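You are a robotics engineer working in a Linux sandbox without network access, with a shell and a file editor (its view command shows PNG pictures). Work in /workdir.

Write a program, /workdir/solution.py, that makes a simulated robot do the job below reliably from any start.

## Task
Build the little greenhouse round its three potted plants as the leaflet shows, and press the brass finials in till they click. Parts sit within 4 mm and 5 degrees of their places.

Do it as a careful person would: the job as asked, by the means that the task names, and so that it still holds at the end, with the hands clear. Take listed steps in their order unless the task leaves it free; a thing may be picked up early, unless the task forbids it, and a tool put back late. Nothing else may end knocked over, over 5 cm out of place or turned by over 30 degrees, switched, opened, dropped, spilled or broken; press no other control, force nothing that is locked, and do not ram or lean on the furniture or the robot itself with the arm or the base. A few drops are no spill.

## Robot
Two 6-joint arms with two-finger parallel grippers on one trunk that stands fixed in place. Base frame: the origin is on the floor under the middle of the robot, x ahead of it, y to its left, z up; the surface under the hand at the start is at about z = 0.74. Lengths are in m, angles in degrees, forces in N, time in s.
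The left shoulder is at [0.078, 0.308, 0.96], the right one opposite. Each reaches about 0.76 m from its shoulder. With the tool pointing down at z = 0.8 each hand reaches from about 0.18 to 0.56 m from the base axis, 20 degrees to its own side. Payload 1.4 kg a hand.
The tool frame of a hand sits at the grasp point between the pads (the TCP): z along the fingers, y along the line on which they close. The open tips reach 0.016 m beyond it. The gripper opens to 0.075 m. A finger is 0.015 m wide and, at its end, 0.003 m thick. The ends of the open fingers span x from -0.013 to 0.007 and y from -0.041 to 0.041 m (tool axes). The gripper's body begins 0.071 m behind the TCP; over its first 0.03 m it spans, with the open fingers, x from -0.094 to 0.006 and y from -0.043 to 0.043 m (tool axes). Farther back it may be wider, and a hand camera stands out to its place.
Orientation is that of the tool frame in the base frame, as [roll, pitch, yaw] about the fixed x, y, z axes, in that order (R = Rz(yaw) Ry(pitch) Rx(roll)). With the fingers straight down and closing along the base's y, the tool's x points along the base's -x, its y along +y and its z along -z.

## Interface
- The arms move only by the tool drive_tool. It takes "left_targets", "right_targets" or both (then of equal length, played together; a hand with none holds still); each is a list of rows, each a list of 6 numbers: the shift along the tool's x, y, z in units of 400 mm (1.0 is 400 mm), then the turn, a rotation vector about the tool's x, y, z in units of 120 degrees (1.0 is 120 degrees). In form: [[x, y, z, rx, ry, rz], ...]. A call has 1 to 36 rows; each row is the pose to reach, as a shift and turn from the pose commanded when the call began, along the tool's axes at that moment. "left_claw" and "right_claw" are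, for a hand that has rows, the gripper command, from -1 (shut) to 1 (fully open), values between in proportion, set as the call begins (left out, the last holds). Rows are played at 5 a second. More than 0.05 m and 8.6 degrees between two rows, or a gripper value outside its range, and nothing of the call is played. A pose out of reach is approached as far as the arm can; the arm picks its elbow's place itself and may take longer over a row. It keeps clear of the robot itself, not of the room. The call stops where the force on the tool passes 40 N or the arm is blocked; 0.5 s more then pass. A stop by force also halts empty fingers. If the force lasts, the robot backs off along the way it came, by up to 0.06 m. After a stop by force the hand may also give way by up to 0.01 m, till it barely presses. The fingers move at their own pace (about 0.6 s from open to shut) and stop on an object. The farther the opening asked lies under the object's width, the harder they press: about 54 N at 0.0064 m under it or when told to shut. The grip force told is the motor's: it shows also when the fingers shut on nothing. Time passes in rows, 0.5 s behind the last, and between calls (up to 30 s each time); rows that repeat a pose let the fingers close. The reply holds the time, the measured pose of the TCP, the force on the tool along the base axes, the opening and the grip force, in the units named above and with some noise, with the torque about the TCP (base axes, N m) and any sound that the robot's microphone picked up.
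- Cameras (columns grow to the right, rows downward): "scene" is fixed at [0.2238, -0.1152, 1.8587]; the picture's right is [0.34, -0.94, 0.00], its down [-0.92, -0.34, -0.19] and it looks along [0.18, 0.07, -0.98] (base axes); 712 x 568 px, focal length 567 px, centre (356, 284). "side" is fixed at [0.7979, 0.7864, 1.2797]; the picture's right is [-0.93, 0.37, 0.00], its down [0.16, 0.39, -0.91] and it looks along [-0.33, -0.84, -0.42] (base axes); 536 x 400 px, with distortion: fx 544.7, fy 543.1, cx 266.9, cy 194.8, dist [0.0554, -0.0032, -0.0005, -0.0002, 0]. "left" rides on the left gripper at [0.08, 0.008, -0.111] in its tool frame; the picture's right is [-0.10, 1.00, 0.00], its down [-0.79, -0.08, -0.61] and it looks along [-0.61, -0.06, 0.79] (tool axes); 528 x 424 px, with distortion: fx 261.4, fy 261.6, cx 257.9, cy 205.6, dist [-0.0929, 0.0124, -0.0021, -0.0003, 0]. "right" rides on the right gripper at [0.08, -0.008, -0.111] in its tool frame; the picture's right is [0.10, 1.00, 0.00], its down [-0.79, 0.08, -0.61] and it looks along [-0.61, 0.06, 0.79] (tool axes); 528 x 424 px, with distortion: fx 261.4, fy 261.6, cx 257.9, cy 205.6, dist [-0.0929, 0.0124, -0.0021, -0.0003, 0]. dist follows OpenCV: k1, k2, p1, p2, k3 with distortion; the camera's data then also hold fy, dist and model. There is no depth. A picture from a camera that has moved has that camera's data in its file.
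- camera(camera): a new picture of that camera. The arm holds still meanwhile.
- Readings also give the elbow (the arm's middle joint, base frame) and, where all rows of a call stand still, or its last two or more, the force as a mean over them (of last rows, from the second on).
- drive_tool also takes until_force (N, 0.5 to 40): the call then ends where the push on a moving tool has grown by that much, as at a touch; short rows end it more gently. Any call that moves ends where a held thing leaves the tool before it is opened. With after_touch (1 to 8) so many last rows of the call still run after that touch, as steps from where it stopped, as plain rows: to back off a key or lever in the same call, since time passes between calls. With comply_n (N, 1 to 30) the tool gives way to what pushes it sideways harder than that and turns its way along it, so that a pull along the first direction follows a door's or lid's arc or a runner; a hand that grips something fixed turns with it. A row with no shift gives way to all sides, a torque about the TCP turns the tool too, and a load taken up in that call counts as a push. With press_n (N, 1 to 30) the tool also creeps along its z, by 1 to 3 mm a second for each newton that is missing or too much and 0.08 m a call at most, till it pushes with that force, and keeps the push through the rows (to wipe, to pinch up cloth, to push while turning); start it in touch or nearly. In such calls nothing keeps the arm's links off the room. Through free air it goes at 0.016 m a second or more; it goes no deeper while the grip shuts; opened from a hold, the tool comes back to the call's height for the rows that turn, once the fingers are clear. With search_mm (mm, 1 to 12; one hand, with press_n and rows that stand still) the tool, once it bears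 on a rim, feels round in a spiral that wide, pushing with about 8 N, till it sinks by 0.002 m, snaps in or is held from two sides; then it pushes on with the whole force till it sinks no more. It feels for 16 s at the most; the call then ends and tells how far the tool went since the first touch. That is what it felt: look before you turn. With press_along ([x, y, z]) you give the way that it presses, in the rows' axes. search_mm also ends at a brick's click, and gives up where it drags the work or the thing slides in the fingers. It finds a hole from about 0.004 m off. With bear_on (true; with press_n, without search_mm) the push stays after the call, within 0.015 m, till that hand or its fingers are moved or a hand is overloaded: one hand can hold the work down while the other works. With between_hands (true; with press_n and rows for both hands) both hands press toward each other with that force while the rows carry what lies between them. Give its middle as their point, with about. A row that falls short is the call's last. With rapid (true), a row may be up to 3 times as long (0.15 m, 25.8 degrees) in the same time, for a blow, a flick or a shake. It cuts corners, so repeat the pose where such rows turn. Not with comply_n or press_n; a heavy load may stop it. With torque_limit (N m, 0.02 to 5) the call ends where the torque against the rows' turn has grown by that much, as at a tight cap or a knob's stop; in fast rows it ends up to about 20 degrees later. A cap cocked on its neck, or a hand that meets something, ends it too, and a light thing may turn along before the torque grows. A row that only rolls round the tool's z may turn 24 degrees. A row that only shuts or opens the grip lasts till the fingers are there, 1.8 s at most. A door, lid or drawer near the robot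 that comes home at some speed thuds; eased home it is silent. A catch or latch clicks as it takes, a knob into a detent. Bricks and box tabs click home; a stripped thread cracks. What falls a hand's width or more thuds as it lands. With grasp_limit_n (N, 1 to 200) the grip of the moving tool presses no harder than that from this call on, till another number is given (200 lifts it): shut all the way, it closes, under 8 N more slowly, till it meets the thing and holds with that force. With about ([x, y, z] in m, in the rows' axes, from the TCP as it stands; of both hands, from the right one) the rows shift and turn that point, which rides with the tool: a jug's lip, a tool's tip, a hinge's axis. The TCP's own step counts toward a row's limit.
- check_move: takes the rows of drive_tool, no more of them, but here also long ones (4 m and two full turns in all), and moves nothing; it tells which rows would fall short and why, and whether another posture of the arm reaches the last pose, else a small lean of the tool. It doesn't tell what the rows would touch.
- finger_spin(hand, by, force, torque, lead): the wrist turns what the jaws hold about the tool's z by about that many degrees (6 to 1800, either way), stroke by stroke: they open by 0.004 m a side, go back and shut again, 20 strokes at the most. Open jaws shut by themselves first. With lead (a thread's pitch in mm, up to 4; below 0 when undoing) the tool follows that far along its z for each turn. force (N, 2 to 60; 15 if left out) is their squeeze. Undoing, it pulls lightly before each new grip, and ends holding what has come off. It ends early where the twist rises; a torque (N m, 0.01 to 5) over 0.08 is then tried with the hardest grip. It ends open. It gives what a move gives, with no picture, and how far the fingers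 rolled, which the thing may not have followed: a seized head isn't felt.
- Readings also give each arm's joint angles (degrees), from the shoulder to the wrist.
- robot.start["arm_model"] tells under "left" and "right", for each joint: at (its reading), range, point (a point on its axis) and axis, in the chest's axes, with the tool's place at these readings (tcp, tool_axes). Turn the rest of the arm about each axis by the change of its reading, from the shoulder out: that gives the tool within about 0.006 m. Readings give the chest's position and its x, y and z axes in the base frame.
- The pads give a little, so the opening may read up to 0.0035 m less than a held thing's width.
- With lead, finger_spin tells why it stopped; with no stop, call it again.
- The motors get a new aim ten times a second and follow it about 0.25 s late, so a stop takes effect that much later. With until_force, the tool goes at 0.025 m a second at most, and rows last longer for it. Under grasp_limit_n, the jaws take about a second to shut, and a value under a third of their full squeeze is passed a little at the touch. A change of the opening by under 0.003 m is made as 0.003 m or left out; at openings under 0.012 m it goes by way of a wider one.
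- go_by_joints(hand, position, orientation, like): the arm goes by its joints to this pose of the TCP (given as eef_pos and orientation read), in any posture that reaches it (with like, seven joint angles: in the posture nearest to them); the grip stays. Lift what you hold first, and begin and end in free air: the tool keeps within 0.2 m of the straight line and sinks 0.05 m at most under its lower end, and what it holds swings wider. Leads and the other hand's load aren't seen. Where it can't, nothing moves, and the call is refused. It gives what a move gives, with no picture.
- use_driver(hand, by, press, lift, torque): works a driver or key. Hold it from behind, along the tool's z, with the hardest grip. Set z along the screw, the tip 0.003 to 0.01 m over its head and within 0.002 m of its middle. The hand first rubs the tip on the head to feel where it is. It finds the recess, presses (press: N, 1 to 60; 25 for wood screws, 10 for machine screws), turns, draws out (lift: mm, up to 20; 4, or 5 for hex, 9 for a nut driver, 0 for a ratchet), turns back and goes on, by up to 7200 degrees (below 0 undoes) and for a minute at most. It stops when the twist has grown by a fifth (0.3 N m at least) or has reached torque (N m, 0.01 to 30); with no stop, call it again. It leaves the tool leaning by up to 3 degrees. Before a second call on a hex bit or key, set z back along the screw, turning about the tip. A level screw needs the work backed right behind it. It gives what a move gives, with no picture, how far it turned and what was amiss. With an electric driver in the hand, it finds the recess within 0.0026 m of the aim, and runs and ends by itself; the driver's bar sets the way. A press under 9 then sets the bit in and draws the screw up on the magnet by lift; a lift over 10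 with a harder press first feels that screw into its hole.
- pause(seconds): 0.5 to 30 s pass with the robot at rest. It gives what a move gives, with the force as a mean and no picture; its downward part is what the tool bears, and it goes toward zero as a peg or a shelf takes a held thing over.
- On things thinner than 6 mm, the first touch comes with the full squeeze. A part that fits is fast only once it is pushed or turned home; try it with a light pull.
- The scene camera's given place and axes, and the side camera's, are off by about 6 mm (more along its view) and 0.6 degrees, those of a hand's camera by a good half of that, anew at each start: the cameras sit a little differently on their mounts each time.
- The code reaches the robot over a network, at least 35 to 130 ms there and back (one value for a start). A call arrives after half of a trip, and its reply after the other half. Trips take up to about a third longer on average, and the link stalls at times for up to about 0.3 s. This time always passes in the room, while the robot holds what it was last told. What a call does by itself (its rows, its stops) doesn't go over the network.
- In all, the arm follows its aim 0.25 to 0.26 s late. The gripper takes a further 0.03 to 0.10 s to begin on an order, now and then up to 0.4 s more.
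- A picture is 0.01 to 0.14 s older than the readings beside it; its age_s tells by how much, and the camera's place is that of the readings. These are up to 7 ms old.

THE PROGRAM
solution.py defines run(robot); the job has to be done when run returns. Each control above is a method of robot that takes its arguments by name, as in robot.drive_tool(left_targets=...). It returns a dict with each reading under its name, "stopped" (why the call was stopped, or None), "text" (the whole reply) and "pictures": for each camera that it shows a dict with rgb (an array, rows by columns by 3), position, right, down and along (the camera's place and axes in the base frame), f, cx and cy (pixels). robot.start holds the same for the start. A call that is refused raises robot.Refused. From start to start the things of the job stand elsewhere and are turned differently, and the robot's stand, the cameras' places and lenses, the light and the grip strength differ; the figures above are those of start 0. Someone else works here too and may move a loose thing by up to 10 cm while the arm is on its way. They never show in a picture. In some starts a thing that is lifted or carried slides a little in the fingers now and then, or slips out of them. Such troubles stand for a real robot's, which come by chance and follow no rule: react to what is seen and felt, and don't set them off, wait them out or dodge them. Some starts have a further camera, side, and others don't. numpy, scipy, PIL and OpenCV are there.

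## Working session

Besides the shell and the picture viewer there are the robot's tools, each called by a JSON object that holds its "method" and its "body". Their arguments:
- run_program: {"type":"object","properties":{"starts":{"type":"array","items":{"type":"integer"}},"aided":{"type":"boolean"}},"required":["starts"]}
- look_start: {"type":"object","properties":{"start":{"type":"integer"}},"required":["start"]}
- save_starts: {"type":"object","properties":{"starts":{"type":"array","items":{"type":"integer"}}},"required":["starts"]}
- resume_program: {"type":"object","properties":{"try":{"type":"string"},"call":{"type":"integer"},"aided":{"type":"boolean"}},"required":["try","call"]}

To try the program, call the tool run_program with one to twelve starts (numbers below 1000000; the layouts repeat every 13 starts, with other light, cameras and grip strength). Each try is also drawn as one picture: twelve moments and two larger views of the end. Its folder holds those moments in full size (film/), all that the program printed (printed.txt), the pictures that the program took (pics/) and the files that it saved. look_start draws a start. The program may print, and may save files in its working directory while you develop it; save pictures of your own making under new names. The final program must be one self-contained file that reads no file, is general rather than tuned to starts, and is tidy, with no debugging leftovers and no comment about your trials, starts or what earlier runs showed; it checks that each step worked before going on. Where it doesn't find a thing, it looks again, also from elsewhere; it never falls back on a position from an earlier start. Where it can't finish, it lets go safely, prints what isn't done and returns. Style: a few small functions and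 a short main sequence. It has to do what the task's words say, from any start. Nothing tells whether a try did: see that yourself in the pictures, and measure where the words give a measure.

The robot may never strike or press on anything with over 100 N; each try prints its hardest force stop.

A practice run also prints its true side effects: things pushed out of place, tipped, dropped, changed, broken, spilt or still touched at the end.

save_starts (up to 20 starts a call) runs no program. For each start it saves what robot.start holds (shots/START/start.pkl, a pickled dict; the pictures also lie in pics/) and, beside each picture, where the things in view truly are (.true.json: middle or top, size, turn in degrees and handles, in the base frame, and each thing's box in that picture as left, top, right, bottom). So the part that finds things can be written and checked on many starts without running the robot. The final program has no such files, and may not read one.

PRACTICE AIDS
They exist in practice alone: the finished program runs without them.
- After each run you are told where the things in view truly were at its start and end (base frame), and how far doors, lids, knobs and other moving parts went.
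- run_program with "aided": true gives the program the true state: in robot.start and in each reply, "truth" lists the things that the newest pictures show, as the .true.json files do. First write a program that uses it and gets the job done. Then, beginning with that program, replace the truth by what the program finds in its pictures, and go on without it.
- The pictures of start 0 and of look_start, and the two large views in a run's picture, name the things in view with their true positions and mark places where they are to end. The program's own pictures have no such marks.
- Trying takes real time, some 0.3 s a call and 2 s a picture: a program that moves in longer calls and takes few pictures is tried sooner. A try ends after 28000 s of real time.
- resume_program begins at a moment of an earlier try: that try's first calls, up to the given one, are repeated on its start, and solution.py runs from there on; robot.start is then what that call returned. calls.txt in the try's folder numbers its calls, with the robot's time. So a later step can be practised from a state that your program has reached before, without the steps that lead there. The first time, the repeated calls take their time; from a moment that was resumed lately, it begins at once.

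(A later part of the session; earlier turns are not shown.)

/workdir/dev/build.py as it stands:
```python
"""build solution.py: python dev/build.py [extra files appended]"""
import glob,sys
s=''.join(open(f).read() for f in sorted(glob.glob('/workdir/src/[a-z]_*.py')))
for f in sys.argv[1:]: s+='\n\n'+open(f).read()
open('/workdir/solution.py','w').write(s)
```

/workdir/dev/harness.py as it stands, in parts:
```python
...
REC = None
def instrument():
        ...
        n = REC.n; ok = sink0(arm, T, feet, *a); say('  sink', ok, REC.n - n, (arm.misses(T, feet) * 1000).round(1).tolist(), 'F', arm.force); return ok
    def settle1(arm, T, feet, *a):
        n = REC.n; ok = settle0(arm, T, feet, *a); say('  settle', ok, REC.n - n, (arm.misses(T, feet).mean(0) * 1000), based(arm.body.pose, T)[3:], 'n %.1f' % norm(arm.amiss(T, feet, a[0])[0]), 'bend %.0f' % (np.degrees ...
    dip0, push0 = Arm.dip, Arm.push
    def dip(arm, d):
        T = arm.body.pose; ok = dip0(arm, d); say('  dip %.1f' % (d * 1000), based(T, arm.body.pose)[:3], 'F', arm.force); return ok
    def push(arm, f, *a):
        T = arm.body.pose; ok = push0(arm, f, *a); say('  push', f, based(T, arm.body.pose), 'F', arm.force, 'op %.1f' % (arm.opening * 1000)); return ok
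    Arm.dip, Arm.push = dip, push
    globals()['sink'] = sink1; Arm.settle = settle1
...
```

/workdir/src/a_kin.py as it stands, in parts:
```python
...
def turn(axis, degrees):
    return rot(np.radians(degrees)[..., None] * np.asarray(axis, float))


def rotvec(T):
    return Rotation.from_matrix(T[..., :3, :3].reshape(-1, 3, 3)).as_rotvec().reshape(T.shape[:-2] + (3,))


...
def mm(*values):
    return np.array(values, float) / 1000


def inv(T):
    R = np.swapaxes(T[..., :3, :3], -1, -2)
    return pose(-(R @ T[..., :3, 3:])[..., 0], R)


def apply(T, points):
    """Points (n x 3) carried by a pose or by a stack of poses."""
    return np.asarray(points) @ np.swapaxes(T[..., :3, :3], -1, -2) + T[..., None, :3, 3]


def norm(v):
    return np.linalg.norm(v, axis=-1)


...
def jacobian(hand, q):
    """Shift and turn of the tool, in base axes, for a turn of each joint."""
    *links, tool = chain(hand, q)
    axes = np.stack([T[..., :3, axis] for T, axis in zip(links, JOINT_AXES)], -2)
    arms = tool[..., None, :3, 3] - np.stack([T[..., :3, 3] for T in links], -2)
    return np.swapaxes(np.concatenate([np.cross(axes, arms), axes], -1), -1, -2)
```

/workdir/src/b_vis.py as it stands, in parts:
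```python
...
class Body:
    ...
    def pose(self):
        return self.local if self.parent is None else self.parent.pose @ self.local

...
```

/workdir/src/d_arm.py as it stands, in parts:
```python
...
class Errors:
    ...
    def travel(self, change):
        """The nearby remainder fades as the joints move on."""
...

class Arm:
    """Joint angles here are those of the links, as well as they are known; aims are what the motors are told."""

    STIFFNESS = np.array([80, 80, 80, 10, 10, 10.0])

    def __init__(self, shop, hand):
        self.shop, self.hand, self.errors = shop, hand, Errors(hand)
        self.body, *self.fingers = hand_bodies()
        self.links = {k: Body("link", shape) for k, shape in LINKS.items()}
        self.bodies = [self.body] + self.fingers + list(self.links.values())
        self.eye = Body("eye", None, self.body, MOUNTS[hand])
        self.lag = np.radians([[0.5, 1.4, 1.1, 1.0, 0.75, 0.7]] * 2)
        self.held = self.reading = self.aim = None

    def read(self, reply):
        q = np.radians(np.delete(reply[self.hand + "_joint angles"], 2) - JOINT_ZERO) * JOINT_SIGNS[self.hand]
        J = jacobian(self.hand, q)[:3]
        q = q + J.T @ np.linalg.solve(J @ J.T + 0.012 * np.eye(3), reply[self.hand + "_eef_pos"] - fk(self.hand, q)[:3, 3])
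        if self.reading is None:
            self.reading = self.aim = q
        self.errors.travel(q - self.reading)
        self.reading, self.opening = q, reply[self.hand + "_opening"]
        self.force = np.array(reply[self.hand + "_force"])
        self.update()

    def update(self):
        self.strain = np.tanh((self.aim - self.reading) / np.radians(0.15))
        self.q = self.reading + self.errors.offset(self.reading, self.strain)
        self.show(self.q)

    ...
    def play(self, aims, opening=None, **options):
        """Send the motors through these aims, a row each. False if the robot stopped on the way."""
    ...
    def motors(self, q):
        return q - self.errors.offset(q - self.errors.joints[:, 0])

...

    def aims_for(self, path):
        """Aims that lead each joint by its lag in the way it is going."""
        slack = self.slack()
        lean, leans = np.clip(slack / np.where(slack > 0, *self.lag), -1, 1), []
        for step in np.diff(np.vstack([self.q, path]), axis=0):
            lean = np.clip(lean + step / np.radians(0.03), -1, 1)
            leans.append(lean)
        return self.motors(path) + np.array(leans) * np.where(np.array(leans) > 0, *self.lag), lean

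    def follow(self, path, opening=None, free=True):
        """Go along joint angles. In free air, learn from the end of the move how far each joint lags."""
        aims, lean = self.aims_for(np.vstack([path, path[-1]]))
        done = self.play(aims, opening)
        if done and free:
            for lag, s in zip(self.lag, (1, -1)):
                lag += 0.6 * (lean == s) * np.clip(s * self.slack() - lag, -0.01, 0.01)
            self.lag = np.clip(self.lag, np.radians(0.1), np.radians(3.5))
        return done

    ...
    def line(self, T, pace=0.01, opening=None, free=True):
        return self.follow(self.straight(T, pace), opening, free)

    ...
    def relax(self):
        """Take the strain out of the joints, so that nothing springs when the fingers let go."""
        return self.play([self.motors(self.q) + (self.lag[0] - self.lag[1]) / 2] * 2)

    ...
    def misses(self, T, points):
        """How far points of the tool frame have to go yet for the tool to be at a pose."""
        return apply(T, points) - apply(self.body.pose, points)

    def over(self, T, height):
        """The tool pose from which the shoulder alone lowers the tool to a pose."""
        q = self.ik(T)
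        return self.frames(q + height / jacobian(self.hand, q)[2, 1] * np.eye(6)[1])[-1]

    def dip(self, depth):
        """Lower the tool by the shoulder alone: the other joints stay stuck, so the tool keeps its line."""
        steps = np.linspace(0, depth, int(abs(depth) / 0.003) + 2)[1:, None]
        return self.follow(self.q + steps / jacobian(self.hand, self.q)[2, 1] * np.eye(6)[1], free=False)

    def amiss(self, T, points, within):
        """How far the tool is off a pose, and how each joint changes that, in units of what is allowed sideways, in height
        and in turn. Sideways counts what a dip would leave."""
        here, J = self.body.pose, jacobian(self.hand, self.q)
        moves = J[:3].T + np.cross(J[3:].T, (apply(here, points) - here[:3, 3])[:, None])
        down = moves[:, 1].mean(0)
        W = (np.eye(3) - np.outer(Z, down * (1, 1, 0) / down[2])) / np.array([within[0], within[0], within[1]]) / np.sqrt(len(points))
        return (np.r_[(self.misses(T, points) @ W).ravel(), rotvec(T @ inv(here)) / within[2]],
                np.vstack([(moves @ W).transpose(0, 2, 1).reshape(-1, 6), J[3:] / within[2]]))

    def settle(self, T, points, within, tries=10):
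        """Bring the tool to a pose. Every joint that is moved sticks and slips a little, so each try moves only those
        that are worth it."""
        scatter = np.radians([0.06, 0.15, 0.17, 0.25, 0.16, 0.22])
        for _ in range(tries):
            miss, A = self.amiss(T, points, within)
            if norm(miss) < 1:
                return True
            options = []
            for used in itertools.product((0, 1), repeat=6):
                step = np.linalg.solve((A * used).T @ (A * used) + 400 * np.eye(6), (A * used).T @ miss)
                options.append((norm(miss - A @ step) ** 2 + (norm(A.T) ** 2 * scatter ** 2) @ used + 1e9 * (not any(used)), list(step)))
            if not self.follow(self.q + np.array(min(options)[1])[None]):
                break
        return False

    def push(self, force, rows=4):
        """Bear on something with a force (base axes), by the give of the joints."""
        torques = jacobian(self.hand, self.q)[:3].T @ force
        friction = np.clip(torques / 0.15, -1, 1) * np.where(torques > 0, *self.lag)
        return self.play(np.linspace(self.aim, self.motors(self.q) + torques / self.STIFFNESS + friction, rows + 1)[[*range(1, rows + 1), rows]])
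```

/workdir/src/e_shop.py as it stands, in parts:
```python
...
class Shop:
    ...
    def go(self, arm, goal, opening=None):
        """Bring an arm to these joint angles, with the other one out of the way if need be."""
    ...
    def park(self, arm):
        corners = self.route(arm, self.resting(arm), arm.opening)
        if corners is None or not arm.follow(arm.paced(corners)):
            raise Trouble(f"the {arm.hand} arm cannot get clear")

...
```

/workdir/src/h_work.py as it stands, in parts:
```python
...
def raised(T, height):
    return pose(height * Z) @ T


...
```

```bash
cd /workdir && cat src/b_vis.py
```

```text
# ---------------------------------------------------------------- solid models and fitting them to pictures

COLOURS = dict(white=(205, 205, 196), mat=(94, 128, 107), wood=(178, 140, 92), table=(135, 110, 85), hole=(45, 38, 30),
               frame=(48, 60, 56), brass=(150, 120, 55), grey=(150, 148, 148), finger=(45, 46, 50), blue=(68, 102, 155),
               red=(155, 97, 67), yellow=(188, 172, 78), glass=(1, 1, 1), unknown=(130, 120, 105),
               clutter=(1, 1, 1), aloe=(52, 76, 44), moss=(82, 132, 54), houseleek=(95, 99, 88))
MATERIAL = {name: i for i, name in enumerate(COLOURS)}  # from clutter on, things whose outlines are of no use


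def tones(rgb):
    """Colour as log brightness (played down, since shade changes it) and two log colour ratios."""
    r, g, b = np.moveaxis(np.log(np.asarray(rgb, np.float32) + 12), -1, 0)
    return np.stack([0.15 * (r + g + b), r - g, 0.7 * (b - 0.5 * (r + g))], -1)


TONES = tones(list(COLOURS.values()))


class Shape:
    """A union of convex solids, each a (lower outline, upper outline, material) in mm. Glass is felt but not seen."""

    def __init__(self, solids):
        planes, edges = [], []
        for a, b, material in solids:
            a, b = a / 1000, b / 1000
            a2, b2 = np.roll(a, -1, 0), np.roll(b, -1, 0)
            normals = unit(np.vstack([np.cross(b2 - a, b - a2), np.cross(a, a2).sum(0), np.cross(b, b2).sum(0)]))
            points = np.vstack([a, a[0], b[0]])
            normals *= np.sign(((points - np.vstack([a, b]).mean(0)) * normals).sum(1))[:, None]
            normals = np.vstack([normals] + [n for n in np.r_[np.eye(3), -np.eye(3)] if (normals @ n).max() < 0.97])
            planes.append(np.c_[normals, (normals @ np.vstack([a, b]).T).max(1)])
            edges += [np.stack(pair, 1) for pair in ((a, a2), (b, b2), (a, b)) if material != "glass"]
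        self.starts = np.cumsum([0] + [len(p) for p in planes[:-1]])
        self.owner = np.repeat(np.arange(len(planes)), [len(p) for p in planes])
        self.planes, self.edges = np.vstack(planes), np.vstack(edges)
        self.material = np.array([MATERIAL[m] for _, _, m in solids])
        self.corners = np.vstack([np.vstack(solid[:2]) for solid in solids]) / 1000
        self.low, self.high = self.corners.min(0), self.corners.max(0)
        self.middle = (self.low + self.high) / 2

    def cast(self, origin, rays):
        """Distance to the first solid on each ray, and the plane that is met there."""
        slope = rays @ self.planes[:, :3].T
        t = (self.planes[:, 3] - self.planes[:, :3] @ origin) / np.where(np.abs(slope) < 1e-9, 1e-9, slope)
        entering = np.where(slope <= -1e-9, t, -np.inf)
        enter = np.maximum.reduceat(entering, self.starts, 1)
        leave = np.minimum.reduceat(np.where(slope > -1e-9, t, np.inf), self.starts, 1)
        enter[(enter > leave) | (enter < 0) | (self.material == MATERIAL["glass"])] = np.inf
        first = enter.argmin(1)
        return enter.min(1), np.where(self.owner == first[:, None], entering, -np.inf).argmax(1)

    def distance(self, points):
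        """How far points lie outside the shape, at least; negative inside."""
        heights = self.planes[:, :3].astype(np.float32) @ points.T.astype(np.float32) - self.planes[:, 3:].astype(np.float32)
        return np.min([part.max(0) for part in np.split(heights, self.starts[1:])], 0)


def slab(outline, lo, hi, material, axis=2):
    """A convex outline drawn out along an axis."""
    outline = np.asarray(outline, float)
    return np.insert(outline, axis, lo, 1), np.insert(outline, axis, hi, 1), material


def rectangle(x0, x1, y0, y1):
    return np.array([[x0, y0], [x1, y0], [x1, y1], [x0, y1]], float)


def block(x, y, wx, wy, z0, z1, material):
    return slab(rectangle(x - wx / 2, x + wx / 2, y - wy / 2, y + wy / 2), z0, z1, material)


def circle(x, y, radius, n=16):
    angles = (np.arange(n) + 0.5) * 2 * np.pi / n
    return np.c_[np.cos(angles), np.sin(angles)] * radius * 2 / (1 + np.cos(np.pi / n)) + (x, y)


def turned(profile, material, outline=circle(0, 0, 1)):
    """Stacked cones through a list of (height, radius)."""
    return [(np.insert(outline * r0, 2, z0, 1), np.insert(outline * r1, 2, z1, 1), material)
            for (z0, r0), (z1, r1) in zip(profile, profile[1:]) if z1 > z0]


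class Body:
    """Something with a pose in its parent's frame, and a doubt (covariance of shift and turn) about that pose."""

    def __init__(self, name, shape=None, parent=None, local=None):
        self.name, self.shape = name, shape
        self.put(parent, np.eye(4) if local is None else local)

    def put(self, parent, local, doubt=None):
        self.parent, self.local, self.expected, self.doubt = parent, local.copy(), local.copy(), doubt

    @property
    def pose(self):
        return self.local if self.parent is None else self.parent.pose @ self.local

    def hangs_on(self, other):
        return self is other or (self.parent is not None and self.parent.hangs_on(other))


def doubt(millimetres, degrees):
    return np.diag(np.r_[np.ones(3) * millimetres / 1000, np.radians(np.ones(3) * degrees)] ** 2)


def cast(bodies, origin, rays):
    """Distance, material and surface normal of what each ray meets first."""
    depth = np.full(len(rays), np.inf)
    material = np.full(len(rays), MATERIAL["unknown"])
    normal = np.zeros((len(rays), 3))
    for body in bodies:
        T, shape = body.pose, body.shape
        o, d = (origin - T[:3, 3]) @ T[:3, :3], rays @ T[:3, :3] + 1e-12
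        t0, t1 = (shape.low - o) / d, (shape.high - o) / d
        near = np.flatnonzero(np.maximum(np.minimum(t0, t1).max(1), 0) <= np.minimum(np.maximum(t0, t1).min(1), depth))
        if len(near):
            t, plane = shape.cast(o, d[near])
            hit = t < depth[near]
            near, plane = near[hit], plane[hit]
            depth[near], material[near] = t[hit], shape.material[shape.owner[plane]]
            normal[near] = shape.planes[plane, :3] @ T[:3, :3].T
    return depth, material, normal


def sample(image, uv):
    flat = uv.reshape(len(uv), -1, 2).astype(np.float32)
    return cv2.remap(image, flat, None, cv2.INTER_LINEAR, borderMode=cv2.BORDER_REPLICATE).reshape(*uv.shape[:-1], -1)


class View:
    """A picture, its lens, and the body that stands for its camera."""

    def __init__(self, picture, eye):
        self.eye, self.lost = eye, False
        self.rgb = cv2.GaussianBlur(picture["rgb"].astype(np.float32), (0, 0), 0.6)
        self.tones = tones(self.rgb)
        self.focal = np.array([picture["f"], picture.get("fy", picture["f"])])
        self.centre = np.array([picture["cx"], picture["cy"]]) - 0.5
        self.dist = np.array(picture.get("dist", np.zeros(5)), float)
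        self.size = np.array(self.rgb.shape[1::-1])

    def project(self, points):
        T = self.eye.pose
        c = (points - T[:3, 3]) @ T[:3, :3]
        x, y = np.moveaxis(c[..., :2] / np.maximum(c[..., 2:], 1e-4), -1, 0)
        k1, k2, p1, p2, _ = self.dist
        r2 = np.minimum(x * x + y * y, 3)
        radial = 1 + r2 * (k1 + k2 * r2)
        x, y = np.clip(x, -3, 3), np.clip(y, -3, 3)
        bent = [x * radial + 2 * p1 * x * y + p2 * (r2 + 2 * x * x), y * radial + p1 * (r2 + 2 * y * y) + 2 * p2 * x * y]
        return np.stack(bent, -1) * self.focal + self.centre

    def rays(self, uv):
        flat = ((np.asarray(uv, float) - self.centre) / self.focal).reshape(-1, 1, 2)
        rays = np.c_[cv2.undistortPoints(flat, np.eye(3), self.dist)[:, 0], np.ones(len(flat))]
        return rays / np.linalg.norm(rays, axis=1, keepdims=True) @ self.eye.pose[:3, :3].T

    def inside(self, uv, border=4):
        return np.all((uv > border) & (uv < self.size - 1 - border), -1)


class Outline:
    """Points on the edges of a body that a view should show, with the change of tone expected across them."""

    def __init__(self, view, body, scene, spacing=4.0):
        self.view, self.body = view, body
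        T, origin, edges = body.pose, view.eye.pose[:3, 3], body.shape.edges
        ends = apply(T, edges)
        span = ends[:, 1] - ends[:, 0]
        part = np.clip(((origin - ends[:, 0]) * span).sum(1) / np.maximum((span * span).sum(1), 1e-12), 0, 1)
        distance = np.linalg.norm(ends[:, 0] + part[:, None] * span - origin, axis=1)
        count = np.minimum(np.linalg.norm(span, axis=1) / distance * view.focal[0] / spacing + 0.75, 120).astype(int)
        edge = np.repeat(np.arange(len(edges)), count)
        along = (np.arange(len(edge)) - np.repeat(np.cumsum(count) - count, count) + 0.5) / count[edge]
        points = ends[edge, 0] + along[:, None] * span[edge]
        uv = view.project(points)
        tangent = view.project(points + span[edge] * (0.25 / count[edge])[:, None]) - uv
        length = np.linalg.norm(tangent, axis=1)
        keep = view.inside(uv) & (length > spacing / 20)
        edge, along, points, uv = edge[keep], along[keep], points[keep], uv[keep]
        normal = tangent[keep, ::-1] * (-1, 1) / length[keep, None]
        keep, change, sure = self.visible(points, uv, normal, scene) if len(uv) else (np.zeros(0, bool), np.zeros((0, 3)), np.zeros(0))
        self.edge, self.along = edge[keep], along[keep]
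        self.points, self.normal = apply(inv(T), points[keep]), normal[keep]
        self.change, self.sure = change[keep], sure[keep]

    def visible(self, points, uv, normal, scene):
        view, origin = self.view, self.view.eye.pose[:3, 3]
        distance = np.linalg.norm(points - origin, axis=1)
        rays = (points - origin) / distance[:, None]
        aside = view.rays(uv + normal) - view.rays(uv)
        both = np.vstack([rays - 0.25 * aside, rays + 0.25 * aside])
        depth, material, facing = (a.reshape(2, len(uv), *a.shape[1:]) for a in cast(scene, origin, both))
        near = np.minimum(depth, 9) - distance
        off_plane = np.abs(near * (facing * rays).sum(2))
        own = (off_plane < 0.0017 * distance) & (np.abs(near) < 0.06 * distance)
        keep = own.any(0) & (own | (near > 0)).all(0)
        keep &= np.all(material < MATERIAL["clutter"], 0)
        alike = material[0] == material[1]
        keep &= ~alike | ((facing[0] * facing[1]).sum(1) < 0.8) | (off_plane.max(0) > 0.003)
        tone = TONES[material]
        tone[..., 0] += 0.13 * facing[..., 2]
        change = tone[1] - tone[0]
        size = np.linalg.norm(change, axis=1)
        sure = np.where(np.any(material == MATERIAL["unknown"], 0), 0.5, 1) * np.clip(size / 0.25, 0.1, 1)
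        return keep, change / np.maximum(size, 1e-6)[:, None], sure

    def pixels(self):
        return self.view.project(apply(self.body.pose, self.points))

    def likeness(self, uv):
        """How much the picture looks like each edge at the pixels given for it (points x tries x 2)."""
        step = 1.5 * self.normal[:, None]
        change = sample(self.view.tones, uv + step) - sample(self.view.tones, uv - step)
        size = np.linalg.norm(change, axis=2)
        agree = np.maximum((change * self.change[:, None]).sum(2), 0)
        sure = self.sure[:, None]
        return (sure * agree + (1 - sure) * 0.4 * size) / (size + 0.12)

    def measure(self, reach):
        """Where the picture has each edge, in pixels along its normal, and the weight of that finding."""
        uv, n = self.pixels(), self.normal[:, None]
        offsets = np.arange(-reach - 1, reach + 1.01, 0.5)
        line = uv[:, None] + offsets[:, None] * n
        colour = sum(sample(self.view.rgb, line + k * n[..., ::-1] * (1, -1)) for k in (-1.2, 0, 1.2)) / 3
        slope = np.linalg.norm(colour[:, 2:] - colour[:, :-2], axis=2)
        before, here, after = slope[:, :-2], slope[:, 1:-1], slope[:, 2:]
        score = self.likeness(line[:, 2:-2]) * ((here >= before) & (here > after)) * here / (here + 3)
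        best = (score * np.exp(-(offsets[2:-2] / reach) ** 2)).argmax(1)
        a, b, c, score = (v[np.arange(len(uv)), best] for v in (before, here, after, score))
        found = offsets[2:-2][best] + 0.25 * np.clip((c - a) / np.maximum(2 * b - a - c, 1e-6), -1, 1)
        self.target = (uv * self.normal).sum(1) + found
        self.weight = score ** 2

    def misses(self):
        return self.target - (self.pixels() * self.normal).sum(1)

    def motion(self, free):
        """Pixel motion of the points for a small shift and turn of each free body (points x 2 x unknowns)."""
        points = apply(self.body.pose, self.points)
        uv = self.view.project(points)
        by_shift = np.stack([self.view.project(points + 1e-5 * e) - uv for e in np.eye(3)], -1) / 1e-5
        columns = np.zeros((len(uv), 2, 6 * len(free)))
        for i, body in enumerate(free):
            sign = int(self.body.hangs_on(body)) - int(self.view.eye.hangs_on(body))
            if sign:
                T = body.pose
                by_turn = np.cross((points - T[:3, 3])[:, None], by_shift)
                columns[..., 6 * i:6 * i + 6] = sign * np.concatenate([by_shift @ T[:3, :3], by_turn @ T[:3, :3]], 2)
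        return columns


def support(lines):
    """The share of some outlines that the pictures bear out."""
    for o in lines:
        o.measure(2.0)
    good = sum(o.sure @ ((np.abs(o.misses()) < 1.2) & (o.weight > 0.04)) for o in lines)
    return good / (sum(o.sure.sum() for o in lines) + 2)


def outlines(views, bodies, scene, spacing=4.0):
    found = [Outline(view, body, scene, spacing) for view in views for body in bodies]
    return [o for o in found if len(o.points) > 2]


def rough_fit(body, lines, unsure=None, sigmas=3.0):
    """Try poses on a grid within the body's doubt, along the motions that show most, and keep the best."""
    if not lines:
        return
    root = np.linalg.cholesky(body.doubt if unsure is None else unsure)
    motions = [o.motion([body]) @ root for o in lines]
    across = np.vstack([np.einsum("ni,nij->nj", o.normal, m) * np.sqrt(o.sure)[:, None] for o, m in zip(lines, motions)])
    _, spread, modes = np.linalg.svd(across / np.sqrt(sum(o.sure.sum() for o in lines)), full_matrices=False)
    pixels, best = [o.pixels() for o in lines], np.zeros(6)
    for pair, width in (((0, 1), sigmas), ((2, 3), sigmas), ((0, 1), sigmas / 3), ((0, 2), sigmas / 3)):
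        if max(pair) >= len(spread):
            continue
        steps = [np.linspace(-width, width, 2 * int(min(width * spread[k] / 0.9, 16)) + 1) * (width * spread[k] > 0.9) for k in pair]
        tries = best + np.stack(np.meshgrid(*steps), -1).reshape(-1, 2) @ modes[list(pair)]
        score = sum(o.likeness(uv[:, None] + (m @ tries.T).transpose(0, 2, 1)).T @ o.sure for o, uv, m in zip(lines, pixels, motions))
        best = tries[np.argmax(score * (1 - 0.008 * (tries ** 2).sum(1)))]
    body.local = body.local @ nudge(root @ best)


def fine_fit(free, lines, reaches=(4.0, 3.0, 2.0)):
    """Robust least squares on the edges and the doubts; gives the covariance that is left."""
    prior = np.zeros((6 * len(free),) * 2)
    for i, body in enumerate(free):
        prior[6 * i:6 * i + 6, 6 * i:6 * i + 6] = np.linalg.inv(body.doubt)
    for reach in reaches:
        for o in lines:
            o.measure(reach)
        slopes = [np.einsum("ni,nij->nj", o.normal, o.motion(free)) for o in lines]
        for scale in (reach / 2, reach / 3, reach / 4):
            H, g = prior.copy(), -prior @ np.concatenate([twist_of(inv(b.expected) @ b.local) for b in free])
            for o, J in zip(lines, slopes):
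                miss = o.misses()
                w = o.weight / (1 + (miss / scale) ** 2) * 1.5
                H += J.T @ (J * w[:, None])
                g += J.T @ (miss * w)
            step = np.linalg.solve(H, g)
            for i, body in enumerate(free):
                body.local = body.local @ nudge(step[6 * i:6 * i + 6])
    return np.linalg.inv(H)
```

```bash
cd /workdir && cat src/g_find.py; cat dev/off.py
```

```text
# ---------------------------------------------------------------- finding the kit and its loose parts

def camera_pose(picture):
    return pose(picture["position"], np.array([picture["right"], picture["down"], picture["along"]]).T)


def level_grid(low, high, height, grain):
    x, y = np.meshgrid(*(np.arange(a, b + grain / 2, grain) for a, b in zip(low, high)), indexing="ij")
    return np.stack([x, y, np.full(x.shape, height)], -1)


def from_above(bodies, reach, grain):
    """The height and material of some bodies, seen from straight above on a square grid."""
    half = np.ceil(reach / grain) * grain
    grid = level_grid((-half, -half), (half, half), 0.0, grain)
    depth, material, _ = cast(bodies, 20 * Z, unit(grid.reshape(-1, 3) - 20 * Z))
    return 20 - depth.reshape(grid.shape[:2]), material.reshape(grid.shape[:2])


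def scene_view(shop):
    return View(shop.robot.camera(camera="scene")["pictures"]["scene"], shop.overhead)


def find_kit(shop, picture):
    """Place the mat, and the scene camera with it. False if the picture does not bear it out."""
    shop.overhead = Body("scene camera")
    shop.overhead.put(None, camera_pose(picture), doubt((6, 6, 10), 0.6))
    view, grid = View(picture, shop.overhead), level_grid((-0.1, -0.9), (1.2, 0.9), MAT_TOP, 0.004)
    tone = sample(view.tones, view.project(grid))
    green = np.clip((-0.12 - tone[..., 1]) / 0.1, 0, 1).astype(np.float32)
    found = []
    for yaw in range(-12, 13, 3):
        shop.mat.put(None, pose(R=turn(Z, yaw)))
        material = from_above([shop.mat, shop.base], 0.48, 0.004)[1]
        mat = (material == MATERIAL["mat"]).astype(np.float32)
        score = cv2.filter2D(green, -1, 2 * mat - cv2.dilate(mat, np.ones((35, 35))), borderType=cv2.BORDER_CONSTANT)
        found.append((score.max(), yaw, grid.reshape(-1, 3)[score.argmax()]))
    _, yaw, middle = max(found, key=lambda f: f[0])
    shop.mat.put(None, pose(middle, turn(Z, yaw)), doubt((15, 15, 0.3), (0.02, 0.02, 3)))
    shop.parts = [Part(name, shop.mat, pose(place), doubt(0.8, 0.8)) for name, place in RACKED]
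    for reaches in ((6.0, 4.0), (3.0, 2.0)):
        lines = outlines([view], [shop.mat, shop.base] + shop.parts, shop.everything())
        fine_fit([shop.mat, shop.overhead], lines, reaches)
    return support([o for o in lines if o.body is shop.base]) > 0.4


def lying(shape, x, y, R):
    """The pose of a part that lies in this attitude with its middle over a point, and the doubt about it."""
    corners = (shape.corners - shape.middle) @ R.T + (x, y, 0)
    under = corners[corners[:, 2] < corners[:, 2].min() + 0.002]
    inside = [(mm(180, 400) - np.abs(p[..., :2] - mm(-35, 0))).min(-1) for p in (np.array([x, y]), under)]
    height, unsure = (0, 0.5) if inside[0] > 0.003 else (-TABLE_DEPTH, 0.5) if inside[1].max() < -0.003 else (-TABLE_DEPTH / 2, 4)
    axes = np.kron(np.eye(2), R.T)
    spread = doubt((3, 3, unsure), (2 * unsure, 2 * unsure, np.degrees(0.005 / norm(shape.high - shape.low))))
    return pose((x, y, height - corners[:, 2].min()), R) @ pose(-shape.middle), axes @ spread @ axes.T


def evidence(shop, view, grid, materials):
    """For some materials, how much more the picture looks like them than like the bare mat or table, from 0 to 1."""
    origin, points = view.eye.pose[:3, 3], apply(shop.mat.pose, grid)
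    uv = view.project(points)
    coarse = points[::2, ::2]
    behind = cast(shop.everything(), origin, unit(coarse.reshape(-1, 3) - origin))[1].reshape(coarse.shape[:2])
    behind = np.kron(behind, np.ones((2, 2), int))[:len(grid), :grid.shape[1]]
    behind[~view.inside(uv) | (apply(inv(view.eye.pose), points)[..., 2] < 0)] = MATERIAL["clutter"]
    tone = sample(view.tones, uv)
    mat, table = behind == MATERIAL["mat"], np.isin(behind, (MATERIAL["table"], MATERIAL["unknown"]))
    usual = [np.median(tone[ground], 0) if ground.sum() > 200 else TONES[MATERIAL[name]]
             for ground, name in ((mat, "mat"), (behind == MATERIAL["table"], "table"))]
    near = [cv2.dilate(ground.astype(np.uint8), np.ones((5, 5))) > 0 for ground in (mat, table)]
    bare = np.min([np.where(n, norm(tone - colour), 9) for n, colour in zip(near, usual)], 0)
    free = cv2.erode((mat | table).astype(np.uint8), np.ones((2, 2)))
    tone = tone - usual[0] + TONES[MATERIAL["mat"]]
    return {m: (free * bare / (bare + norm(tone - TONES[m]) + 0.03)).astype(np.float32) for m in materials}


def candidates(shop, view, name, R, count):
    """The places where a part in this attitude looks most likely from above, as (score, x, y, attitude)."""
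    kind, grain = KINDS[name], 0.002
    reach = norm(kind.shape.high - kind.shape.middle) + 0.008
    height, material = from_above([Body(name, kind.shape, None, lying(kind.shape, 0, 0, R)[0])], reach, grain / 2)
    there = np.isfinite(height).astype(np.uint8)
    ring = cv2.dilate(there, np.ones((13, 13))) - cv2.dilate(there, np.ones((5, 5)))
    sizes = {m: np.sqrt(np.sum(material == m)) for m in np.unique(material[there > 0])}
    stencils = {m: 4 * ((material == m) / size ** 2 - ring / ring.sum()) * size / sum(sizes.values()) for m, size in sizes.items()}
    grid = level_grid(mm(-300, -460), mm(260, 560), np.median(height[there > 0]) - 0.008 * (name in POTS), grain)
    likely = evidence(shop, view, grid, sizes)
    yaws = np.arange(0, 360 / len(kind.turns) if R[2, 2] > 0.99 else 360, np.degrees(0.004 / reach))
    scores = np.zeros((len(yaws),) + grid.shape[:2], np.float32)
    for (i, yaw), m in itertools.product(enumerate(yaws), sizes):
        spin = cv2.getRotationMatrix2D((len(there) // 2,) * 2, yaw, 1)
        stencil = cv2.warpAffine(cv2.GaussianBlur(stencils[m], (3, 3), 0), spin, there.shape)[::2, ::2]
        scores[i] += cv2.filter2D(likely[m], -1, stencil, borderType=cv2.BORDER_CONSTANT)
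    best, yaw, found = scores.max(0), yaws[scores.argmax(0)], []
    best[shop.room.shape.distance(grid.reshape(-1, 3) * (1, 1, 0)).reshape(best.shape) < 0] = 0
    for _ in range(count):
        i = np.unravel_index(best.argmax(), best.shape)
        found.append((best[i], *grid[i][:2], turn(Z, yaw[i]) @ R))
        best[norm(grid - grid[i]) < 0.015] = 0
    return found


def sightings(shop, view, name):
    """Parts of this name that may be lying about in a view, each with its merit."""
    found, kind = [], KINDS[name]
    for R in kind.rests:
        for score, x, y, attitude in candidates(shop, view, name, R, 5):
            part = Part(name, shop.mat, *lying(kind.shape, x, y, attitude))
            lines = outlines([view], [part], shop.everything() + [part], 2)
            if lines and all(norm(part.middle() - place) > 0.012 for place in shop.mirages):
                fine_fit([part], lines, (2.5, 2.0))
                part.put(shop.mat, part.local, part.doubt)
                others = [body for body in shop.standing() if body is not shop.room]
                if clearance(carried(pose(0.005 * Z) @ part.pose, kind.balls)[None], others)[0] > -0.005:
                    found.append((score * (0.4 + support(lines)), part))
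    return found


def search(shop, view, names, least=0.15):
    """Add to the known parts those of these names that a view shows, the plainest first."""
    names = list(names)
    while names:
        rivals = set(names) & set(POTS) if names[0] in POTS else names[:1]
        merit, part = max([s for name in sorted(rivals) for s in sightings(shop, view, name)], key=lambda s: s[0], default=(0, None))
        if merit > least:
            shop.parts.append(part)
        names.remove(part.name if merit > least else names[0])


def fit_mount(shop, arm):
    """Find how a hand's camera sits from where it sees the fingers."""
    shots = []
    for opening in (OPEN, 0.02):
        arm.grip(opening)
        shots.append((shop.view(arm), hand_bodies(arm.opening)))
    for _, (palm, *_) in shots:
        palm.put(None, arm.body.pose)
    arm.eye.put(arm.body, MOUNTS[arm.hand], doubt(2.5, 0.25))
    for reaches in ((7.0, 4.0), (3.0, 2.0)):
        fine_fit([arm.eye], [o for view, hand in shots for o in outlines([view], hand[1:], hand)], reaches)


def get_bearings(shop, arm):
    """Learn an arm's errors by looking at the kit from a few sides."""
    for i, middle in enumerate([mm(-20, 60 * SIDE[arm.hand], 20), mm(-90, 200, 20), mm(-40, 0, 20)]):
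        shop.watch(arm, apply(shop.mat.pose, middle + mm((-90, -120, 0), (90, 120, 0), (-90, 120, 0), (90, -120, 0))), near=0.3 - 0.03 * i)
        if i == 0:
            fit_mount(shop, arm)
        shop.look([arm])
    shop.park(arm)


def survey(shop):
    for arm in shop.arms:
        arm.sync()
        arm.follow(arm.paced(np.array([arm.q, shop.resting(arm)])))
    if not any(find_kit(shop, shop.robot.camera(camera="scene")["pictures"]["scene"]) for _ in range(3)):
        raise Trouble("the kit is not in sight")
    search(shop, scene_view(shop), LOOSE)
    for arm in shop.arms:
        get_bearings(shop, arm)


def spare(shop, name):
    return [p for p in shop.parts if p.name == name and p.home is None]


def hunt(shop, name):
    """Look for a missing part: from overhead with the arms out of the way, then with the hand cameras over the mat."""
    for arm in shop.arms:
        shop.park(arm)
    search(shop, scene_view(shop), [name])
    for y, x in itertools.product((300, 130, -40, -200, -340), (-170, 10)):
        arm = shop.arms[y < 0]
        if not spare(shop, name) and shop.watch(arm, apply(shop.mat.pose, mm(x, y, 0) + np.c_[90 * SQUARE, np.zeros(4)] / 1000), near=0.24, steep=0.95):
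            shop.look([arm])
            search(shop, shop.view(arm), [name], 0.25)
    if not spare(shop, name):
        shop.mirages.clear()
        raise Trouble(f"no {name} is in sight")
"""offline shop from saved starts"""
import time,sys,pickle,json,glob
for f in sorted(glob.glob('/workdir/src/[a-h]_*.py')): exec(compile(open(f).read(),f,'exec'))
np.set_printoptions(precision=2,suppress=True,linewidth=200)
NAMES={'corner post':'post','wide pane':'wide','narrow pane':'narrow','gable':'gable','eaves frame':'eaves','ridge bar':'ridge','roof pane':'roof','small aloe pot':'blue','small moss pot':'red','small houseleek pot':'yellow'}
def truth(start):
    T={}
    for f in glob.glob(f'/workdir/shots/{start%13}/pics/*.true.json'):
        for t in json.load(open(f))['things']: T[(t['name'],tuple(t['centre']))]=t
    w=max(t['centre'] for t in T.values() if t['name']=='wide pane')
    K=pose((w[0]-.11,w[1]-.225,.749))
    return K,[(NAMES[t['name']],inv(K)@pose((*t['centre'][:2],t['foot_top_z'][0]),turn(Z,t['yaw']+90.))) for t in T.values()]
class Fake:
    def __init__(s,start): s.start=pickle.load(open(f'/workdir/shots/{start%13}/start.pkl','rb'))
def offline(start):
    shop=Shop(Fake(start));K,L=truth(start);shop.mat.put(None,K)
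    shop.parts=[Part(n,shop.mat,pose(p),doubt(.5,.5)) for n,p in RACKED]+[Part(n,shop.mat,T,doubt(1,1)) for n,T in L if n in LOOSE]
    rng=np.random.default_rng(start)
    for n in ('roof','roof','finial','finial')[sum(p.name=='roof' for p in shop.parts):]:
        while 1:
            T=pose((rng.uniform(-.22,.1),rng.uniform(-.35,.35),.006*(n=='finial')),turn(Z,rng.uniform(0,360))@(turn(Y,90.) if n=='finial' else np.eye(3)))
            if clearance(carried(pose(.012*Z)@K@T,KINDS[n].balls)[None],shop.standing())[0]>.008:break
        shop.parts.append(Part(n,shop.mat,T,doubt(1,1)))
    return shop
def overlay(view,bodies,scene,s=2):
    im=cv2.resize(np.clip(view.rgb[...,::-1],0,255).astype(np.uint8),None,fx=s,fy=s,interpolation=cv2.INTER_CUBIC)
    for o in outlines([view],bodies,scene,3/s*1.5):
        for u in o.pixels(): cv2.circle(im,tuple(((u+.5)*s*16-8).astype(int)),8,(255,0,255),-1,cv2.LINE_AA,4)
    return im
def parked(start):
    L=pickle.load(open(f'/workdir/runs/009_start{start}/log.pkl','rb'));shop=Shop(Fake(start))
    for a in shop.arms: a.reading=a.aim=L[a.hand,0.075][2];a.update()
    return shop,L
def real(start):
    shop=Shop(Fake(start));K,L=truth(start);shop.mat.put(None,K)
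    shop.parts=[Part(n,shop.mat,T,doubt(1,1)) for n,T in pickle.load(open(f'/workdir/dev/found{start}.pkl','rb'))]
    return shop
```

```bash
cd /workdir && python - <<'EOF'
p='src/d_arm.py'; s=open(p).read()
s=s.replace('''        self.errors.travel(q - self.reading)
''','''        self.errors.travel(q - self.reading)
        self.strain = np.clip(self.strain + (q - self.reading) / np.radians(0.13), -1, 1)
''').replace('''        self.strain = np.tanh((self.aim - self.reading) / np.radians(0.15))
''','').replace("        self.held = self.reading = self.aim = None\n","        self.strain = np.zeros(6)\n        self.held = self.reading = self.aim = None\n")
a=s.index("    def aims_for"); b=s.index("    def follow")
s=s[:a]+'''    def lead(self, lean):
        """How far the aims must be ahead for the joints to move up (lean 1), move down (-1), or rest with the least strain (0)."""
        return (self.lag[0] * (lean + 1) + self.lag[1] * (lean - 1)) / 2

    def aims_for(self, path):
        """Aims that lead each joint by its lag in the way it is going."""
        lean, leans = np.zeros(6), []
        for step in np.diff(np.vstack([self.q, path]), axis=0):
            lean = np.clip(lean + step / np.radians(0.03), -1, 1)
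            leans.append(lean)
        return self.motors(path) + self.lead(np.array(leans)), lean

'''+s[b:]
s=s.replace("self.play([self.motors(self.q) + (self.lag[0] - self.lag[1]) / 2] * 2)","self.follow(self.q[None])")
s=s.replace("return self.follow(self.q + steps / jacobian","return self.follow(self.q - steps / jacobian")
a=s.index("    def amiss"); b=s.index("    def push")
s=s[:a]+'''    def amiss(self, T, points, within):
        """How far the tool is off a pose, and how each joint changes that, in units of what is allowed sideways, in height
        and in turn. Sideways counts what a dip would leave."""
        here, J = self.body.pose, jacobian(self.hand, self.q)
        moves = J[:3].T + np.cross(J[3:].T, (apply(here, points) - here[:3, 3])[:, None])
        down = moves[:, 1].mean(0)
        W = (np.eye(3) - np.outer(Z, down * (1, 1, 0) / down[2])) / np.array([within[0], within[0], within[1]]) / np.sqrt(len(points))
        return (np.vstack([self.misses(T, points) @ W, rotvec(T @ inv(here)) / within[2]]),
                np.concatenate([(moves @ W).transpose(0, 2, 1), J[None, 3:] / within[2]]))

    def settle(self, T, points, within, tries=14):
        """Bring the tool to a pose. Every joint that is moved sticks and slips a little, so each try moves only those
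        that are needed."""
        for _ in range(tries):
            miss, A = self.amiss(T, points, within)
            if worst(miss) < 1:
                return True
            scatter = np.radians([0.06, 0.15, 0.1, 0.12, 0.16, 0.22] + np.array([0, 0.12, 0.3, 0.12, 0, 0]) / np.cos(min(self.q[2] - 0.24, 0)))
            options = []
            for used in itertools.product((0, 1), repeat=6):
                B = (A * used).reshape(-1, 6)
                step = np.linalg.solve(B.T @ B + 100 * np.eye(6), B.T @ miss.ravel())
                left = miss - A @ step
                options.append((np.sum(left ** 2) + np.sum((B * scatter) ** 2) + 1e3 * max(worst(left) - 0.8, 0), list(step)))
            if not self.follow(self.q + np.array(min(options)[1])[None]):
                break
        return False

'''+s[b:]
s=s.replace('''class Arm:
''','''def worst(miss):
    """The largest of the misses sideways, in height and in turn."""
    return max(norm(miss[:-1, :2].ravel()), norm(miss[:-1, 2]), norm(miss[-1]))


class Arm:
''')
s=s.replace("np.clip(torques / 0.15, -1, 1) * np.where(torques > 0, *self.lag)","self.lead(np.clip(torques / 0.15, -1, 1))")
open(p,'w').write(s)

p='dev/harness.py'; s=open(p).read()
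s=s.replace("norm(arm.amiss(T, feet, a[0])[0])","worst(arm.amiss(T, feet, a[0])[0])")
open(p,'w').write(s)
EOF
cat > dev/x5.py <<'EOF'
arm,other=shop.arms
arm.line(raised(arm.body.pose,0.05)); shop.park(other); rng=np.random.default_rng(2)
feet=mm((0,0,30))
for q in ([-30,45,-48,70,10,0],[-30,30,-35,50,30,40],[-30,20,-10,70,-10,0],[-30,30,0,10,40,-30]):
    q=np.radians(q); shop.go(arm,q); T0=arm.body.pose; out=[]
    for i in range(10):
        T=pose(rng.normal(size=3)*0.003)@T0; n=REC.n; ok=settle0(arm,T,feet,(0.0004,0.003,0.022)); n=REC.n-n
        T1=arm.over(T,-0.008); dip0(arm,0.008); m=arm.amiss(T1,feet,(0.001,0.001,0.0175))[0]
        out.append(f'{n}{"" if ok else "F"}:{norm(m[0,:2]):.1f}/{m[0,2]:.0f}')
    print('bend',np.degrees(q[2])+76,out,np.degrees(arm.lag).ravel())
EOF
sed -i 's/    Arm.dip, Arm.push = dip, push/    Arm.dip, Arm.push = dip, push; globals().update(settle0=settle0, dip0=dip0)/' dev/harness.py
echo '{"resume":"/workdir/runs/010_start1/step04_206.pkl","extra":"/workdir/dev/x5.py"}' > dev/cfg.json; python dev/build.py dev/harness.py
```

```text
(no output)
```

{"method": "resume_program", "body": {"try": "010_start1", "call": 206}}

```text
start 1: the program ran to its end; ended at 575 s after 225 calls; force stops 0; side effects: none; picture: runs/017_start1/film.png
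truly, at the start (base frame, m): small aloe pot middle [0.343, -0.107, 0.778], turned -30.0 degrees; small moss pot middle [0.261, 0.081, 0.778], turned -154.0 degrees; small houseleek pot middle [0.302, -0.008, 0.778], turned 85.0 degrees; corner post middle [0.56, 0.35, 0.816], turned -90.0 degrees; corner post middle [0.5, 0.35, 0.816], turned -90.0 degrees; corner post middle [0.44, 0.35, 0.816], turned -90.0 degrees; corner post middle [0.38, 0.35, 0.816], turned -90.0 degrees; wide pane middle [0.57, 0.21, 0.798], turned -90.0 degrees; narrow pane middle [0.466, 0.21, 0.798], turned -90.0 degrees; wide pane middle [0.518, 0.21, 0.798], turned -90.0 degrees; narrow pane middle [0.414, 0.21, 0.798], turned -90.0 degrees; eaves frame middle [0.525, -0.27, 0.755], turned -90.0 degrees; ridge bar middle [0.347, -0.375, 0.758], turned 0.0 degrees; gable middle [0.355, 0.21, 0.776], turned -90.0 degrees; roof pane middle [0.395, -0.24, 0.758], turned -90.0 degrees; gable middle [0.295, 0.21, 0.776], turned -90.0 degrees
truly, at the end (base frame, m): small aloe pot middle [0.459, 0.035, 0.799], turned -44.0 degrees; small moss pot middle [0.462, -0.016, 0.799], turned -31.0 degrees; small houseleek pot middle [0.461, -0.061, 0.799], turned 98.0 degrees; corner post middle [0.56, 0.35, 0.816], turned -90.0 degrees; corner post middle [0.5, 0.35, 0.816], turned -90.0 degrees; corner post middle [0.44, 0.35, 0.816], turned -90.0 degrees; corner post middle [0.506, -0.095, 0.82], turned 179.0 degrees; wide pane middle [0.57, 0.21, 0.798], turned -90.0 degrees; narrow pane middle [0.466, 0.21, 0.798], turned -90.0 degrees; wide pane middle [0.518, 0.21, 0.798], turned -90.0 degrees; narrow pane middle [0.414, 0.21, 0.798], turned -90.0 degrees; eaves frame middle [0.525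, -0.27, 0.755], turned -90.0 degrees; ridge bar middle [0.347, -0.375, 0.758], turned 0.0 degrees; gable middle [0.355, 0.21, 0.776], turned -90.0 degrees; roof pane middle [0.395, -0.24, 0.758], turned -90.0 degrees; gable middle [0.295, 0.21, 0.776], turned -90.0 degrees
bend 27.999999999999993 ['2:0.9/-1', '4:0.4/5', '2:0.6/-1', '1:0.6/1', '3:0.2/5', '6:0.3/-1', '9:0.2/3', '14F:2.4/-9', '8:2.2/-4', '4:0.2/-4'] [0.5 0.7 2.  0.2 1.1 1.2 0.5 2.5 1.  1.7 0.9 0.9]
bend 41.0 ['3:0.1/-0', '2:0.2/-4', '5:0.0/-4', '3:0.1/1', '2:0.6/4', '10:0.1/3', '3:0.5/-2', '3:0.4/-2', '7:0.3/9', '2:0.1/8'] [0.6 1.4 2.1 0.8 1.2 1.2 0.5 2.3 1.  1.5 1.2 0.8]
bend 66.0 ['6:0.1/4', '3:0.2/3', '7:0.2/2', '5:0.3/3', '4:0.4/2', '1:0.4/4', '5:0.1/5', '10:0.2/1', '5:0.4/-4', '3:0.3/-2'] [0.6 0.9 1.7 0.7 0.8 1.2 0.4 1.8 1.  0.9 1.  0.8]
bend 76.0 ['2:0.4/1', '3:0.2/4', '7:0.2/-2', '3:0.1/1', '2:0.2/1', '5:0.3/1', '4:0.4/-1', '4:0.5/2', '4:0.2/3', '3:0.3/5'] [0.6 1.4 1.2 0.8 1.2 1.2 0.6 2.1 1.  1.4 0.9 1. ]
```

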